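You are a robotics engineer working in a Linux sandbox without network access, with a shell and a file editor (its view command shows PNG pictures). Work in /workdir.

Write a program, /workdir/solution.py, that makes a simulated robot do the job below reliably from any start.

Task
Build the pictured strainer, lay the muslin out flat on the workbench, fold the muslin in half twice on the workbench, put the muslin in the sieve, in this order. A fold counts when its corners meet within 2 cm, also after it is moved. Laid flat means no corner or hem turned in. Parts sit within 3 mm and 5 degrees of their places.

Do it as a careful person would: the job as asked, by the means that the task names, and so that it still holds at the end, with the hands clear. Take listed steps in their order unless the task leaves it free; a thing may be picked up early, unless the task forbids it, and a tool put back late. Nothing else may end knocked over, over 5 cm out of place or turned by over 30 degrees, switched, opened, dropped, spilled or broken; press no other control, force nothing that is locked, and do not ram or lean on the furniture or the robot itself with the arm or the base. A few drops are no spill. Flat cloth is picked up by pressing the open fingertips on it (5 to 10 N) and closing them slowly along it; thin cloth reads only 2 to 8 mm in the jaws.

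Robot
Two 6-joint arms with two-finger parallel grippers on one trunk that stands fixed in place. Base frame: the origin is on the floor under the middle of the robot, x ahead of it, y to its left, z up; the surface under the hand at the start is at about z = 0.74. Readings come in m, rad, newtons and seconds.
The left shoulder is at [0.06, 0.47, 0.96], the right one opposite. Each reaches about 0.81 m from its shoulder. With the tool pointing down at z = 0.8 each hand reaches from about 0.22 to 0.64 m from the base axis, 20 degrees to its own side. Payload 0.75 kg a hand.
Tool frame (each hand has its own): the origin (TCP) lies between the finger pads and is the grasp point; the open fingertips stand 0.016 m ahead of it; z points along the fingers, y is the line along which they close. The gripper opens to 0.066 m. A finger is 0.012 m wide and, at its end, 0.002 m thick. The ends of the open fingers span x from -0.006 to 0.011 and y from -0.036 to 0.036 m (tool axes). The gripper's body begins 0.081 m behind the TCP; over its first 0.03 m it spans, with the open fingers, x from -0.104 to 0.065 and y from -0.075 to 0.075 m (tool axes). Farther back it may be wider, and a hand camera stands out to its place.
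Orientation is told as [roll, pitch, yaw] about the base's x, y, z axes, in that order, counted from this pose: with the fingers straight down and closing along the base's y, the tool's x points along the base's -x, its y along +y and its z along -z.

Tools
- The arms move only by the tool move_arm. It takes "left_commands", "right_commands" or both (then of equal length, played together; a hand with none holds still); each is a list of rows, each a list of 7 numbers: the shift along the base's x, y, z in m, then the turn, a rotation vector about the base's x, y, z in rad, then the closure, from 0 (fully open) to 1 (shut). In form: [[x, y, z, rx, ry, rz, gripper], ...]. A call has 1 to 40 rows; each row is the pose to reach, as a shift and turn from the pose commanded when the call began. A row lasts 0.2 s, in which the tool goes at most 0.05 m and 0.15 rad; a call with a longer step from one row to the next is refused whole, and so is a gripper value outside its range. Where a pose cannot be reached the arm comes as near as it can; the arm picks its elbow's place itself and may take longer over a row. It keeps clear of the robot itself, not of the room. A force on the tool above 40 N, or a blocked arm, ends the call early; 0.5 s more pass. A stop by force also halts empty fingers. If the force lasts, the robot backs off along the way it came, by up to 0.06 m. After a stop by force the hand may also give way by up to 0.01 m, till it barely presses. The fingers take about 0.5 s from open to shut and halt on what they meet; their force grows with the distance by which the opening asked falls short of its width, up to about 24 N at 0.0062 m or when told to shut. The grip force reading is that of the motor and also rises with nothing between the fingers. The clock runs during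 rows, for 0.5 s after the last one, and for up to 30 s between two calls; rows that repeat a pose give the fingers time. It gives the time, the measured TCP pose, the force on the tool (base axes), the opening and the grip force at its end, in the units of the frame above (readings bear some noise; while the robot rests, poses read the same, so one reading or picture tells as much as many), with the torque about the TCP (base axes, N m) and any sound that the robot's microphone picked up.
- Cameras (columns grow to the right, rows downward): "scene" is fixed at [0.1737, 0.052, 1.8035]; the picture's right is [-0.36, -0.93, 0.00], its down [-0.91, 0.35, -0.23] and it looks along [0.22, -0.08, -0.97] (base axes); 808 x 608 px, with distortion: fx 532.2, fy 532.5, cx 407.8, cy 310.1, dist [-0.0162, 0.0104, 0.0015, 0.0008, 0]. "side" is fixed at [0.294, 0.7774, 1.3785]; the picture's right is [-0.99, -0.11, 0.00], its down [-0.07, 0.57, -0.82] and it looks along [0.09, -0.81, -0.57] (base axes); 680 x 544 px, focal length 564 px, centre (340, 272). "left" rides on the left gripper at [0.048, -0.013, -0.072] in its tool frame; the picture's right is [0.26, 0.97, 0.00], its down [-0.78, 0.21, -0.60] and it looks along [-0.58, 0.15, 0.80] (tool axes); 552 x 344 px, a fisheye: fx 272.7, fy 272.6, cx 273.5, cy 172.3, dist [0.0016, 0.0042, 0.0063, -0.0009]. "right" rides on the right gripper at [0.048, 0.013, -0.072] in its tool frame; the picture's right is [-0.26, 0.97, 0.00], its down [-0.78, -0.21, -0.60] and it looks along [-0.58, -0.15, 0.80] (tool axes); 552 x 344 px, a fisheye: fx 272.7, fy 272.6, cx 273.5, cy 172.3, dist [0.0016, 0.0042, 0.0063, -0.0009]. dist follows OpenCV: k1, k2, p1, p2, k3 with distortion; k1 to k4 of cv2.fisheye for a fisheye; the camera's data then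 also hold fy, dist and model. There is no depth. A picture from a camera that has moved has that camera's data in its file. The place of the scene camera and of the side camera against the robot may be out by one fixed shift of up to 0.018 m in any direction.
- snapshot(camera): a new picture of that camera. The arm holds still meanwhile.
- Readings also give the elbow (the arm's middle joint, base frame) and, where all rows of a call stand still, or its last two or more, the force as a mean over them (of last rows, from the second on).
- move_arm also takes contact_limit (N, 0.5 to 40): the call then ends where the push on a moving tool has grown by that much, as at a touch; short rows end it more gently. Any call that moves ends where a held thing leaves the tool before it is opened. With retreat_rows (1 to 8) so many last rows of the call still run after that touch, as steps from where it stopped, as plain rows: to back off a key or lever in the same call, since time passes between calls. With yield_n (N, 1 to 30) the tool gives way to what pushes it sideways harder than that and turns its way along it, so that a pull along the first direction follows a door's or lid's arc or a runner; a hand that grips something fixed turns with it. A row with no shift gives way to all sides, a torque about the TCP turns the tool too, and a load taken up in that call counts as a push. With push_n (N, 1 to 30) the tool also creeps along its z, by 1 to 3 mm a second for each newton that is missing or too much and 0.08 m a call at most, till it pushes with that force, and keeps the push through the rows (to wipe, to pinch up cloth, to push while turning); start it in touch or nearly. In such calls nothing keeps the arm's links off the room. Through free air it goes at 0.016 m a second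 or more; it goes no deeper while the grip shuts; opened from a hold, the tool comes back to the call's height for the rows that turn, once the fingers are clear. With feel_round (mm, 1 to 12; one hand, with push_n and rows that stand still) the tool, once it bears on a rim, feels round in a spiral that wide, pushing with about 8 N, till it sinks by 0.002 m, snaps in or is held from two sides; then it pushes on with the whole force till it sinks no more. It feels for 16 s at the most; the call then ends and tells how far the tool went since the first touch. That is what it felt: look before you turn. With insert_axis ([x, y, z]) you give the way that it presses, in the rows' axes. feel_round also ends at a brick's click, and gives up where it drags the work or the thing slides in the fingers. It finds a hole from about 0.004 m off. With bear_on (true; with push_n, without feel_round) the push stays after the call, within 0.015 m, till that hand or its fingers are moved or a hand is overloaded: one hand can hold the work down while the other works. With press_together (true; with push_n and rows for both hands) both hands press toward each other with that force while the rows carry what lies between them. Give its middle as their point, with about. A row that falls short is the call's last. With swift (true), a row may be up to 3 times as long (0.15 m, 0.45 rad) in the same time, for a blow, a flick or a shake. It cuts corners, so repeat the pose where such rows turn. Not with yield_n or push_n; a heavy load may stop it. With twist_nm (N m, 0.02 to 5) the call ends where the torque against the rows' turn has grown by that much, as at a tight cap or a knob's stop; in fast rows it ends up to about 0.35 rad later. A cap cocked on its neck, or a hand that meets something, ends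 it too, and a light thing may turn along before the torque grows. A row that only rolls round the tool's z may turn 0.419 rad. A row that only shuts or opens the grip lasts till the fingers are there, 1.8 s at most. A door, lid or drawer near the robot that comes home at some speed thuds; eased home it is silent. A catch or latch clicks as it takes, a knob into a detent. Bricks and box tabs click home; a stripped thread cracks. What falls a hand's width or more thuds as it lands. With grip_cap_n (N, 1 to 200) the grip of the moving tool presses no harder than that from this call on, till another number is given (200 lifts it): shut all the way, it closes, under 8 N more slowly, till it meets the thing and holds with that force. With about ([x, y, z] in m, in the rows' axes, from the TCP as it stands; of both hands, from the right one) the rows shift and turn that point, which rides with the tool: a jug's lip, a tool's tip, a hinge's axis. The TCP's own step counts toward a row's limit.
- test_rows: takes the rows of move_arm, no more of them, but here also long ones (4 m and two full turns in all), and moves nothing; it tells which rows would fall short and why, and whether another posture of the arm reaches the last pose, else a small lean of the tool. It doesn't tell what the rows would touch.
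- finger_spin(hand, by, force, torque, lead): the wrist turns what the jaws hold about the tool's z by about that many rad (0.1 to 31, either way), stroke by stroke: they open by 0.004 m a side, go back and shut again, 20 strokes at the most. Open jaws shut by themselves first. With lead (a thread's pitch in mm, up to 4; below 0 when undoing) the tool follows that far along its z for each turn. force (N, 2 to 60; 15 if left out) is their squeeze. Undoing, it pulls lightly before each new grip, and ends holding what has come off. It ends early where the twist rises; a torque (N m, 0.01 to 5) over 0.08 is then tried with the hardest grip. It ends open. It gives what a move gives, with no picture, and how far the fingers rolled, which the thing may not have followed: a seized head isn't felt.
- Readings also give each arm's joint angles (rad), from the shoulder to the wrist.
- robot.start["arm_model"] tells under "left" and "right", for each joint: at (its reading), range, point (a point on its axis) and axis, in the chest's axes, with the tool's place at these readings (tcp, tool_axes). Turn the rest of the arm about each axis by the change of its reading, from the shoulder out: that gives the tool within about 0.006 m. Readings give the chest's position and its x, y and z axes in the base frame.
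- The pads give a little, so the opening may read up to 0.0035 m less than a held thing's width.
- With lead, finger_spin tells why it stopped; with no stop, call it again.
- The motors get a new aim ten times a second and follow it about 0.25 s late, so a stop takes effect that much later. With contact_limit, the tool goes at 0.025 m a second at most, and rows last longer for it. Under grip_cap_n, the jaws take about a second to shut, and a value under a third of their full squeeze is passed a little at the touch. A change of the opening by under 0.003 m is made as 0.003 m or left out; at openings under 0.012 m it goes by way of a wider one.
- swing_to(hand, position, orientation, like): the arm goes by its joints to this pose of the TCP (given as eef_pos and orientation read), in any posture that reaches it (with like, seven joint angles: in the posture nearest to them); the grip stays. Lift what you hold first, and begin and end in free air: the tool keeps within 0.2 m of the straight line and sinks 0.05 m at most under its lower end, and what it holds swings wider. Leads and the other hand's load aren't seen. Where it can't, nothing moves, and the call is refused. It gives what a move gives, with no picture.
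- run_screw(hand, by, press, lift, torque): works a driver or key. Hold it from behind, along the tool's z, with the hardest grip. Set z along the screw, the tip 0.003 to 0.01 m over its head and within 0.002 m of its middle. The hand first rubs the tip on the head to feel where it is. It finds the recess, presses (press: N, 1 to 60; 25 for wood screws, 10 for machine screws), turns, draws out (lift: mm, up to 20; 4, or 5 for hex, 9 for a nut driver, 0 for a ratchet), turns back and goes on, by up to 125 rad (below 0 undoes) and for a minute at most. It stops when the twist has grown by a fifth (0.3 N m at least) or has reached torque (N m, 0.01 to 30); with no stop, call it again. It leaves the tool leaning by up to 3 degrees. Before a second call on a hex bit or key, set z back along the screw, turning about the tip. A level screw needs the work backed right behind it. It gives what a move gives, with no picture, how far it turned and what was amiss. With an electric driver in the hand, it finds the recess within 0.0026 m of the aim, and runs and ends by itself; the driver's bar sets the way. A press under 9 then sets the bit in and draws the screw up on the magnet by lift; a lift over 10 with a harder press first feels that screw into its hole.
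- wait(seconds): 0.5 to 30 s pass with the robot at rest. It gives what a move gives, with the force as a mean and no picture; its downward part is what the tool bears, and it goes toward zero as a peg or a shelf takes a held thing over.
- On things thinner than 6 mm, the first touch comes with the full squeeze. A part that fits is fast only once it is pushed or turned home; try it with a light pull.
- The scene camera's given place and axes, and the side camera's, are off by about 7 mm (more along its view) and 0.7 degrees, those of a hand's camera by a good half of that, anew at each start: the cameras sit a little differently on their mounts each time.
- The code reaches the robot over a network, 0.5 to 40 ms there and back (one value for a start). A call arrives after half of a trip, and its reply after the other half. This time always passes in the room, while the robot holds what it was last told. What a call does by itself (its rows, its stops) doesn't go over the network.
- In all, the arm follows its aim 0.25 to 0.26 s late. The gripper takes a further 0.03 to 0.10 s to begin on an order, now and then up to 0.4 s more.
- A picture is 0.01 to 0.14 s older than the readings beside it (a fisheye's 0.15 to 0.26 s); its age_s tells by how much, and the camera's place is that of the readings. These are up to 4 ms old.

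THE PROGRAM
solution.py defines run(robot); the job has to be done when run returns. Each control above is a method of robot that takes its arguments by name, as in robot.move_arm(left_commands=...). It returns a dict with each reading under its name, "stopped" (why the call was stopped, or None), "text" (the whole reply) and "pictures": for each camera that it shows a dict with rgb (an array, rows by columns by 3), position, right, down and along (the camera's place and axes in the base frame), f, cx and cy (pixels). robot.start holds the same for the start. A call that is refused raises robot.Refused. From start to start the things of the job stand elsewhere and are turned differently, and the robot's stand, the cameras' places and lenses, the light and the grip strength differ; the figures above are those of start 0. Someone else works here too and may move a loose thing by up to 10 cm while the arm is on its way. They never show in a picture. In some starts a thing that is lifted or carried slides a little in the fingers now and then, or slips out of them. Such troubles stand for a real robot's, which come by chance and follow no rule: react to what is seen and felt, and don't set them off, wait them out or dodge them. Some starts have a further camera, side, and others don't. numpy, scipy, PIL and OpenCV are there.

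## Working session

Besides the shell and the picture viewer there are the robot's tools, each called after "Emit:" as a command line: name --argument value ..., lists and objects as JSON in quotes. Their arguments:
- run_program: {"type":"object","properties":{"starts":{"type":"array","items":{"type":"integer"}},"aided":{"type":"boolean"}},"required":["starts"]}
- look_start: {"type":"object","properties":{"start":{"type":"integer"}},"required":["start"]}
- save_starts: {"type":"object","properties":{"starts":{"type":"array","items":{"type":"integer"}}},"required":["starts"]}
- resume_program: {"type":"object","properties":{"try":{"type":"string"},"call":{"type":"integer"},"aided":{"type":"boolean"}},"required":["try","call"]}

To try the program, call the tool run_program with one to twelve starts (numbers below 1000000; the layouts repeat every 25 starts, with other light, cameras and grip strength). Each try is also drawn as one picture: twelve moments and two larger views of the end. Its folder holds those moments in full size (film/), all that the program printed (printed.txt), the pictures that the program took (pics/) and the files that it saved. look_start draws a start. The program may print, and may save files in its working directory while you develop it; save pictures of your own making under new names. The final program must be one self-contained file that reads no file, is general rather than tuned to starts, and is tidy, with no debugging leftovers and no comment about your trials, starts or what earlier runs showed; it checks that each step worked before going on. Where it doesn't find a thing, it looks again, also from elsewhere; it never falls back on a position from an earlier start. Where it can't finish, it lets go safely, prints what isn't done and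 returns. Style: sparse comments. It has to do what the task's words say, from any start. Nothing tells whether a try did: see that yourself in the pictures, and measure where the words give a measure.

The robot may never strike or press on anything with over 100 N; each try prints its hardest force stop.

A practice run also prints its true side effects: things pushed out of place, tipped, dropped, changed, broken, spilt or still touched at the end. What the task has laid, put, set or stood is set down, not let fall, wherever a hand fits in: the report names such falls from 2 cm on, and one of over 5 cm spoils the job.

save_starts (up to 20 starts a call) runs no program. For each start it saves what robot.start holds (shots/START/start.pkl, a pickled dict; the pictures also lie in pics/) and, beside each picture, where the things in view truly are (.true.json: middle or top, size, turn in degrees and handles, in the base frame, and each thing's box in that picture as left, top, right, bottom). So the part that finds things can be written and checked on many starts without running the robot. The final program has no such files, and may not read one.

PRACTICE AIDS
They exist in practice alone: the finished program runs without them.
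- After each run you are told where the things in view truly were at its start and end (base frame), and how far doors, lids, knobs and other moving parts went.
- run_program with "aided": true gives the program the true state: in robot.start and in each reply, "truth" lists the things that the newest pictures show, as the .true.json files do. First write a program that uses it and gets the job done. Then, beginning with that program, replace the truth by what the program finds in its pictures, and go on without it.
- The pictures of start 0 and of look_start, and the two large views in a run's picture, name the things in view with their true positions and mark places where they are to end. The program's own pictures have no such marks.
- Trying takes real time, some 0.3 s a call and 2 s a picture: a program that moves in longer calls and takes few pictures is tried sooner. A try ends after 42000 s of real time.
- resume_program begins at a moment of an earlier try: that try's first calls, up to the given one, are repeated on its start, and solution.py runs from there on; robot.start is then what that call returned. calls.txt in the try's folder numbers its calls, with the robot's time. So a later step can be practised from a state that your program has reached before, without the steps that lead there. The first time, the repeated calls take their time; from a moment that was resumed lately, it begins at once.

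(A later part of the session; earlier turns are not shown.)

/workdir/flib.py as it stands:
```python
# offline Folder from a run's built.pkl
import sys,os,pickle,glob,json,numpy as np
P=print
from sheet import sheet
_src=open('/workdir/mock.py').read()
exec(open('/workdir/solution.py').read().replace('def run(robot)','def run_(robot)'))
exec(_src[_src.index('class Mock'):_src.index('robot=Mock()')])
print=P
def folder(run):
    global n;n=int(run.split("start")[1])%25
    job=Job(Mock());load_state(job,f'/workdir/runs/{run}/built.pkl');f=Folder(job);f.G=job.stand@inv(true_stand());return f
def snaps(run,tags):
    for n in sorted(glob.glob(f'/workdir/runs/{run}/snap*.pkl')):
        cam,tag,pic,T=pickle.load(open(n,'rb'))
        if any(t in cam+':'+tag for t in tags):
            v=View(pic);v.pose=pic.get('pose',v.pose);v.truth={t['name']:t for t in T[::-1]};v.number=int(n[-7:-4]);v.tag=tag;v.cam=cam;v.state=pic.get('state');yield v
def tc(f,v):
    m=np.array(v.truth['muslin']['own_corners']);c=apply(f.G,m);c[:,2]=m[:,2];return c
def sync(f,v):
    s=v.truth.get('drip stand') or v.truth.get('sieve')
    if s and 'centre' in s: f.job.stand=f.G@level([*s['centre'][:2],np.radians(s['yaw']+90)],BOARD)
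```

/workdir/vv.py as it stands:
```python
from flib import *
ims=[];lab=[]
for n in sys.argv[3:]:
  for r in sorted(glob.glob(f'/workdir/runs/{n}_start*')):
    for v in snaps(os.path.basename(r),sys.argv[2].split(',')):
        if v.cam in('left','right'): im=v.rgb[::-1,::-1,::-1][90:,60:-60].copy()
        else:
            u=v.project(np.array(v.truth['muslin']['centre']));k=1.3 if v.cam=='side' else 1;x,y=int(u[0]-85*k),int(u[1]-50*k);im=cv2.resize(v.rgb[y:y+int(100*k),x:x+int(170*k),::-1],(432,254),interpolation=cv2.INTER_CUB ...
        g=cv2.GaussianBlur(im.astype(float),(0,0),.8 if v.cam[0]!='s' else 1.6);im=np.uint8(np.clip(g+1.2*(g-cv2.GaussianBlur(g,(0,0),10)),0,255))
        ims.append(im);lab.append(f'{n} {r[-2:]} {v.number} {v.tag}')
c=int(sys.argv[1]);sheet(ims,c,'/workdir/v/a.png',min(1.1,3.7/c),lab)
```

Emit:
resume_program --try "067_start33" --call 270 --aided true

```text
start 33: the program ran to its end; ended at 391 s after 21 calls; force stops 0; side effects: none; picture: runs/071_start33/film.png
truly, at the start (base frame, m): bamboo leg middle [0.353, 0.195, 0.81], turned 87.0 degrees; bamboo leg middle [0.35, 0.135, 0.81], turned 87.0 degrees; bamboo leg middle [0.347, 0.075, 0.81], turned 87.0 degrees; bamboo leg middle [0.344, 0.015, 0.81], turned 87.0 degrees; sieve middle [0.571, 0.295, 0.772], turned -1.0 degrees; muslin middle [0.395, -0.225, 0.758], its own corners [[0.486, -0.234, 0.744], [0.445, -0.159, 0.741], [0.325, -0.15, 0.741], [0.392, -0.32, 0.741]], 24% lying open; workbench top [0.6, -0.234, 0.74], turned 87.0 degrees; sieve top [0.571, 0.295, 0.772], turned 179.0 degrees; parts board middle [0.477, 0.158, 0.75], turned -93.0 degrees; drip stand middle [0.505, 0.036, 0.771], turned -93.0 degrees
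truly, at the end (base frame, m): bamboo leg middle [0.476, 0.185, 0.816], turned 90.0 degrees; bamboo leg middle [0.461, 0.009, 0.816], turned 73.0 degrees; bamboo leg middle [0.637, -0.006, 0.816], turned 62.0 degrees; sieve middle [0.557, 0.09, 0.883], turned -5.0 degrees; muslin middle [0.347, -0.181, 0.746], its own corners [[0.288, -0.118, 0.743], [0.29, -0.116, 0.741], [0.288, -0.116, 0.742], [0.303, -0.103, 0.741]], 25% lying open; workbench top [0.6, -0.234, 0.74], turned 87.0 degrees; sieve top [0.557, 0.09, 0.883], turned 85.0 degrees; basket middle [0.361, -0.592, 0.765], turned -93.0 degrees; parts board middle [0.477, 0.158, 0.75], turned -93.0 degrees; steel platter middle [0.536, -0.601, 0.752], turned -93.0 degrees; drip stand middle [0.556, 0.09, 0.771], turned -95.0 degrees; small balance middle [0.461, -0.813, 0.772], turned -93.0 degrees; yellow key middle [0.381, -0.858, 0.773], slid to -0.0 (shut 0.0, open 0.002)
truly, parts that move: yellow key slides from 0 (shut) to 2 (open) mm: -0 at the start, -0 to -0 on the way, -0 at the end
```

```bash
cd /workdir; grep -h -E "VAR|pinch|behind|HELD|RAW|FAIL" runs/0{69,70,71}*/log.txt | tr -s ' '; python3 vv.py 3 pinched,right:held,raw2 069 070 071
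```

```text
VAR aside=.042
 pinch B0 r1.9 t21 s0 # 5
 left behind 0.01 0.78
HELD2 387 [ 8 -12] [1 0] [ 20 -28] [ 13 -34] z [ 1 9 35 39] gap 37 53 # 9
RAW2 391 [ 8 -12] [-1 0] [22 -1] [ 0 -9] z [1 7 4 8] gap 24 24 # 10
VAR aside=.085
 pinch B0 r2.5 t68 s0 # 5
 left behind 0.05 0.31
HELD2 387 [ 10 -10] [0 0] [ 21 -64] [ 47 -83] z [ 1 10 30 29] gap 96 100 # 9
RAW2 391 [ 10 -10] [-3 0] [ 5 15] [-3 10] z [1 1 1 2] gap 17 17 # 10
VAR h=.02
 pinch B0 r2.2 t42 s0 # 5
 left behind 0.02 0.51
HELD2 386 [ 8 -10] [ 0 -1] [ 22 -54] [ 19 -74] z [ 1 9 37 37] gap 76 85 # 9
RAW2 391 [ 8 -11] [-2 0] [12 14] [-2 -2] z [1 2 1 3] gap 21 21 # 10
```

View /workdir/v/a.png

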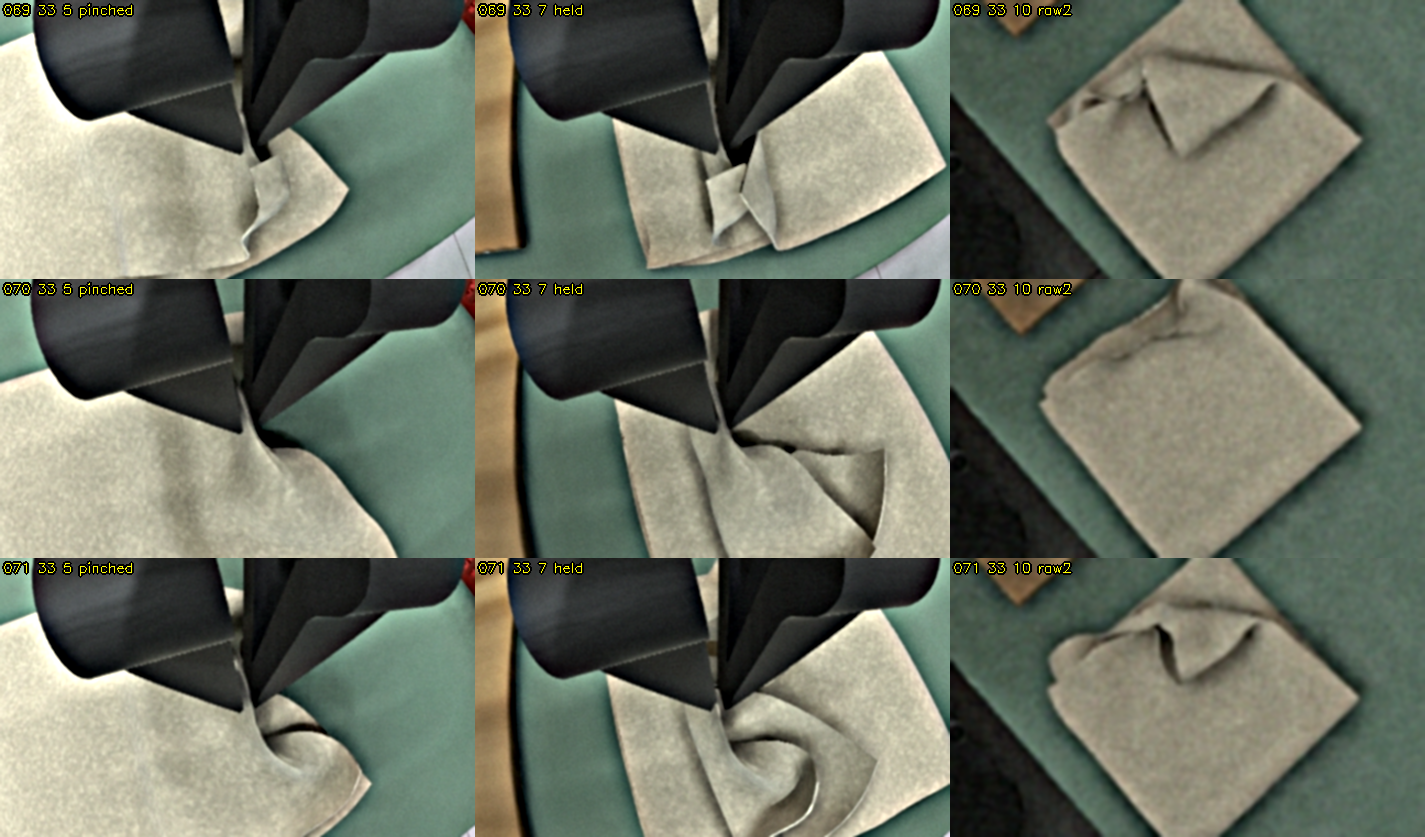

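```bash
cd /workdir && printf "aside=.1\naside=.085,h=.022\naside=.093,h=.026,how=[Pinch(-.004,.027,.0003,12.)]*2\n" > queue.txt
```

```text
(no output)
```

Emit:
resume_program --try "067_start33" --call 270 --aided true

```text
start 33: the program ran to its end; ended at 392 s after 21 calls; force stops 0; side effects: none; picture: runs/072_start33/film.png
truly, at the start (base frame, m): bamboo leg middle [0.353, 0.195, 0.81], turned 87.0 degrees; bamboo leg middle [0.35, 0.135, 0.81], turned 87.0 degrees; bamboo leg middle [0.347, 0.075, 0.81], turned 87.0 degrees; bamboo leg middle [0.344, 0.015, 0.81], turned 87.0 degrees; sieve middle [0.571, 0.295, 0.772], turned -1.0 degrees; muslin middle [0.395, -0.225, 0.758], its own corners [[0.486, -0.234, 0.744], [0.445, -0.159, 0.741], [0.325, -0.15, 0.741], [0.392, -0.32, 0.741]], 24% lying open; workbench top [0.6, -0.234, 0.74], turned 87.0 degrees; sieve top [0.571, 0.295, 0.772], turned 179.0 degrees; parts board middle [0.477, 0.158, 0.75], turned -93.0 degrees; drip stand middle [0.505, 0.036, 0.771], turned -93.0 degrees
truly, at the end (base frame, m): bamboo leg middle [0.476, 0.185, 0.816], turned 90.0 degrees; bamboo leg middle [0.461, 0.009, 0.816], turned 73.0 degrees; bamboo leg middle [0.637, -0.006, 0.816], turned 62.0 degrees; sieve middle [0.557, 0.09, 0.883], turned -5.0 degrees; muslin middle [0.355, -0.188, 0.745], its own corners [[0.341, -0.281, 0.741], [0.279, -0.109, 0.741], [0.278, -0.108, 0.748], [0.375, -0.228, 0.753]], 30% lying open; workbench top [0.6, -0.234, 0.74], turned 87.0 degrees; sieve top [0.557, 0.09, 0.883], turned 85.0 degrees; basket middle [0.361, -0.592, 0.765], turned -93.0 degrees; parts board middle [0.477, 0.158, 0.75], turned -93.0 degrees; steel platter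 middle [0.536, -0.601, 0.752], turned -93.0 degrees; drip stand middle [0.556, 0.09, 0.771], turned -95.0 degrees; small balance middle [0.461, -0.813, 0.772], turned -93.0 degrees; yellow key middle [0.381, -0.858, 0.773], slid to -0.0 (shut 0.0, open 0.002)
truly, parts that move: yellow key slides from 0 (shut) to 2 (open) mm: -0 at the start, -0 to -0 on the way, -0 at the end
```

Emit:
resume_program --try "067_start33" --call 270 --aided true

```text
start 33: the program ran to its end; ended at 391 s after 21 calls; force stops 0; side effects: none; picture: runs/073_start33/film.png
truly, at the start (base frame, m): bamboo leg middle [0.353, 0.195, 0.81], turned 87.0 degrees; bamboo leg middle [0.35, 0.135, 0.81], turned 87.0 degrees; bamboo leg middle [0.347, 0.075, 0.81], turned 87.0 degrees; bamboo leg middle [0.344, 0.015, 0.81], turned 87.0 degrees; sieve middle [0.571, 0.295, 0.772], turned -1.0 degrees; muslin middle [0.395, -0.225, 0.758], its own corners [[0.486, -0.234, 0.744], [0.445, -0.159, 0.741], [0.325, -0.15, 0.741], [0.392, -0.32, 0.741]], 24% lying open; workbench top [0.6, -0.234, 0.74], turned 87.0 degrees; sieve top [0.571, 0.295, 0.772], turned 179.0 degrees; parts board middle [0.477, 0.158, 0.75], turned -93.0 degrees; drip stand middle [0.505, 0.036, 0.771], turned -93.0 degrees
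truly, at the end (base frame, m): bamboo leg middle [0.476, 0.185, 0.816], turned 90.0 degrees; bamboo leg middle [0.461, 0.009, 0.816], turned 73.0 degrees; bamboo leg middle [0.637, -0.006, 0.816], turned 62.0 degrees; sieve middle [0.557, 0.09, 0.883], turned -5.0 degrees; muslin middle [0.35, -0.185, 0.745], its own corners [[0.289, -0.128, 0.745], [0.291, -0.116, 0.741], [0.29, -0.116, 0.745], [0.297, -0.113, 0.744]], 26% lying open; workbench top [0.6, -0.234, 0.74], turned 87.0 degrees; sieve top [0.557, 0.09, 0.883], turned 85.0 degrees; basket middle [0.361, -0.592, 0.765], turned -93.0 degrees; parts board middle [0.477, 0.158, 0.75], turned -93.0 degrees; steel platter middle [0.536, -0.601, 0.752], turned -93.0 degrees; drip stand middle [0.556, 0.09, 0.771], turned -95.0 degrees; small balance middle [0.461, -0.813, 0.772], turned -93.0 degrees; yellow key middle [0.381, -0.858, 0.773], slid to -0.0 (shut 0.0, open 0.002)
truly, parts that move: yellow key slides from 0 (shut) to 2 (open) mm: -0 at the start, -0 to -0 on the way, -0 at the end
```

Emit:
resume_program --try "067_start33" --call 270 --aided true

```text
start 33: the program ran to its end; ended at 382 s after 12 calls; force stops 0; side effects: muslin is still touched; picture: runs/074_start33/film.png
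truly, at the start (base frame, m): bamboo leg middle [0.353, 0.195, 0.81], turned 87.0 degrees; bamboo leg middle [0.35, 0.135, 0.81], turned 87.0 degrees; bamboo leg middle [0.347, 0.075, 0.81], turned 87.0 degrees; bamboo leg middle [0.344, 0.015, 0.81], turned 87.0 degrees; sieve middle [0.571, 0.295, 0.772], turned -1.0 degrees; muslin middle [0.395, -0.225, 0.758], its own corners [[0.486, -0.234, 0.744], [0.445, -0.159, 0.741], [0.325, -0.15, 0.741], [0.392, -0.32, 0.741]], 24% lying open; workbench top [0.6, -0.234, 0.74], turned 87.0 degrees; sieve top [0.571, 0.295, 0.772], turned 179.0 degrees; parts board middle [0.477, 0.158, 0.75], turned -93.0 degrees; drip stand middle [0.505, 0.036, 0.771], turned -93.0 degrees
truly, at the end (base frame, m): bamboo leg middle [0.476, 0.185, 0.816], turned 90.0 degrees; bamboo leg middle [0.461, 0.009, 0.816], turned 73.0 degrees; bamboo leg middle [0.637, -0.006, 0.816], turned 62.0 degrees; sieve middle [0.557, 0.09, 0.883], turned -5.0 degrees; muslin middle [0.344, -0.254, 0.744], its own corners [[0.275, -0.388, 0.741], [0.289, -0.117, 0.741], [0.289, -0.118, 0.748], [0.287, -0.386, 0.751]], 48% lying open; workbench top [0.6, -0.234, 0.74], turned 87.0 degrees; sieve top [0.557, 0.09, 0.883], turned 85.0 degrees; basket middle [0.361, -0.592, 0.765], turned -93.0 degrees; steel platter middle [0.536, -0.601, 0.752], turned -93.0 degrees; parts board middle [0.477, 0.158, 0.75], turned -93.0 degrees; drip stand middle [0.556, 0.09, 0.771], turned -95.0 degrees
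```

```bash
cd /workdir; grep -h -E "VAR|pinch|behind|HELD|RAW|FAIL" runs/0{72,73,74}*/log.txt | tr -s ' '; python3 vv.py 3 pinched,right:held,raw2 072 073 074
```

```text
VAR aside=.1
 pinch B0 r1.5 t82 s0 # 5
 left behind 0.06 0.13
HELD2 387 [-4 -5] [0 1] [ 105 -109] [ 76 -167] z [ 1 7 12 1] gap 184 184 # 9
RAW2 392 [-3 -5] [-1 1] [ 103 -113] [ 72 -168] z [ 1 8 13 1] gap 184 184 # 10
VAR aside=.085,h=.022
 pinch B0 r1.9 t66 s0 # 5
 left behind 0.04 0.3
HELD2 386 [ 9 -11] [0 0] [ 56 -91] [ 67 -90] z [ 1 7 32 41] gap 113 119 # 9
RAW2 391 [ 9 -11] [-1 0] [6 3] [ -1 -12] z [1 5 4 5] gap 17 17 # 10
VAR aside=.093,h=.026,how=[Pinch(-.004,.027,.0003,12.)]*2
FAIL IndexError('list index out of range') [('run', 2709), ('<module>', 1), ('fold2', 2689), ('take', 2014), ('pinch', 2004), ('dev_pinch', 2598)]
```

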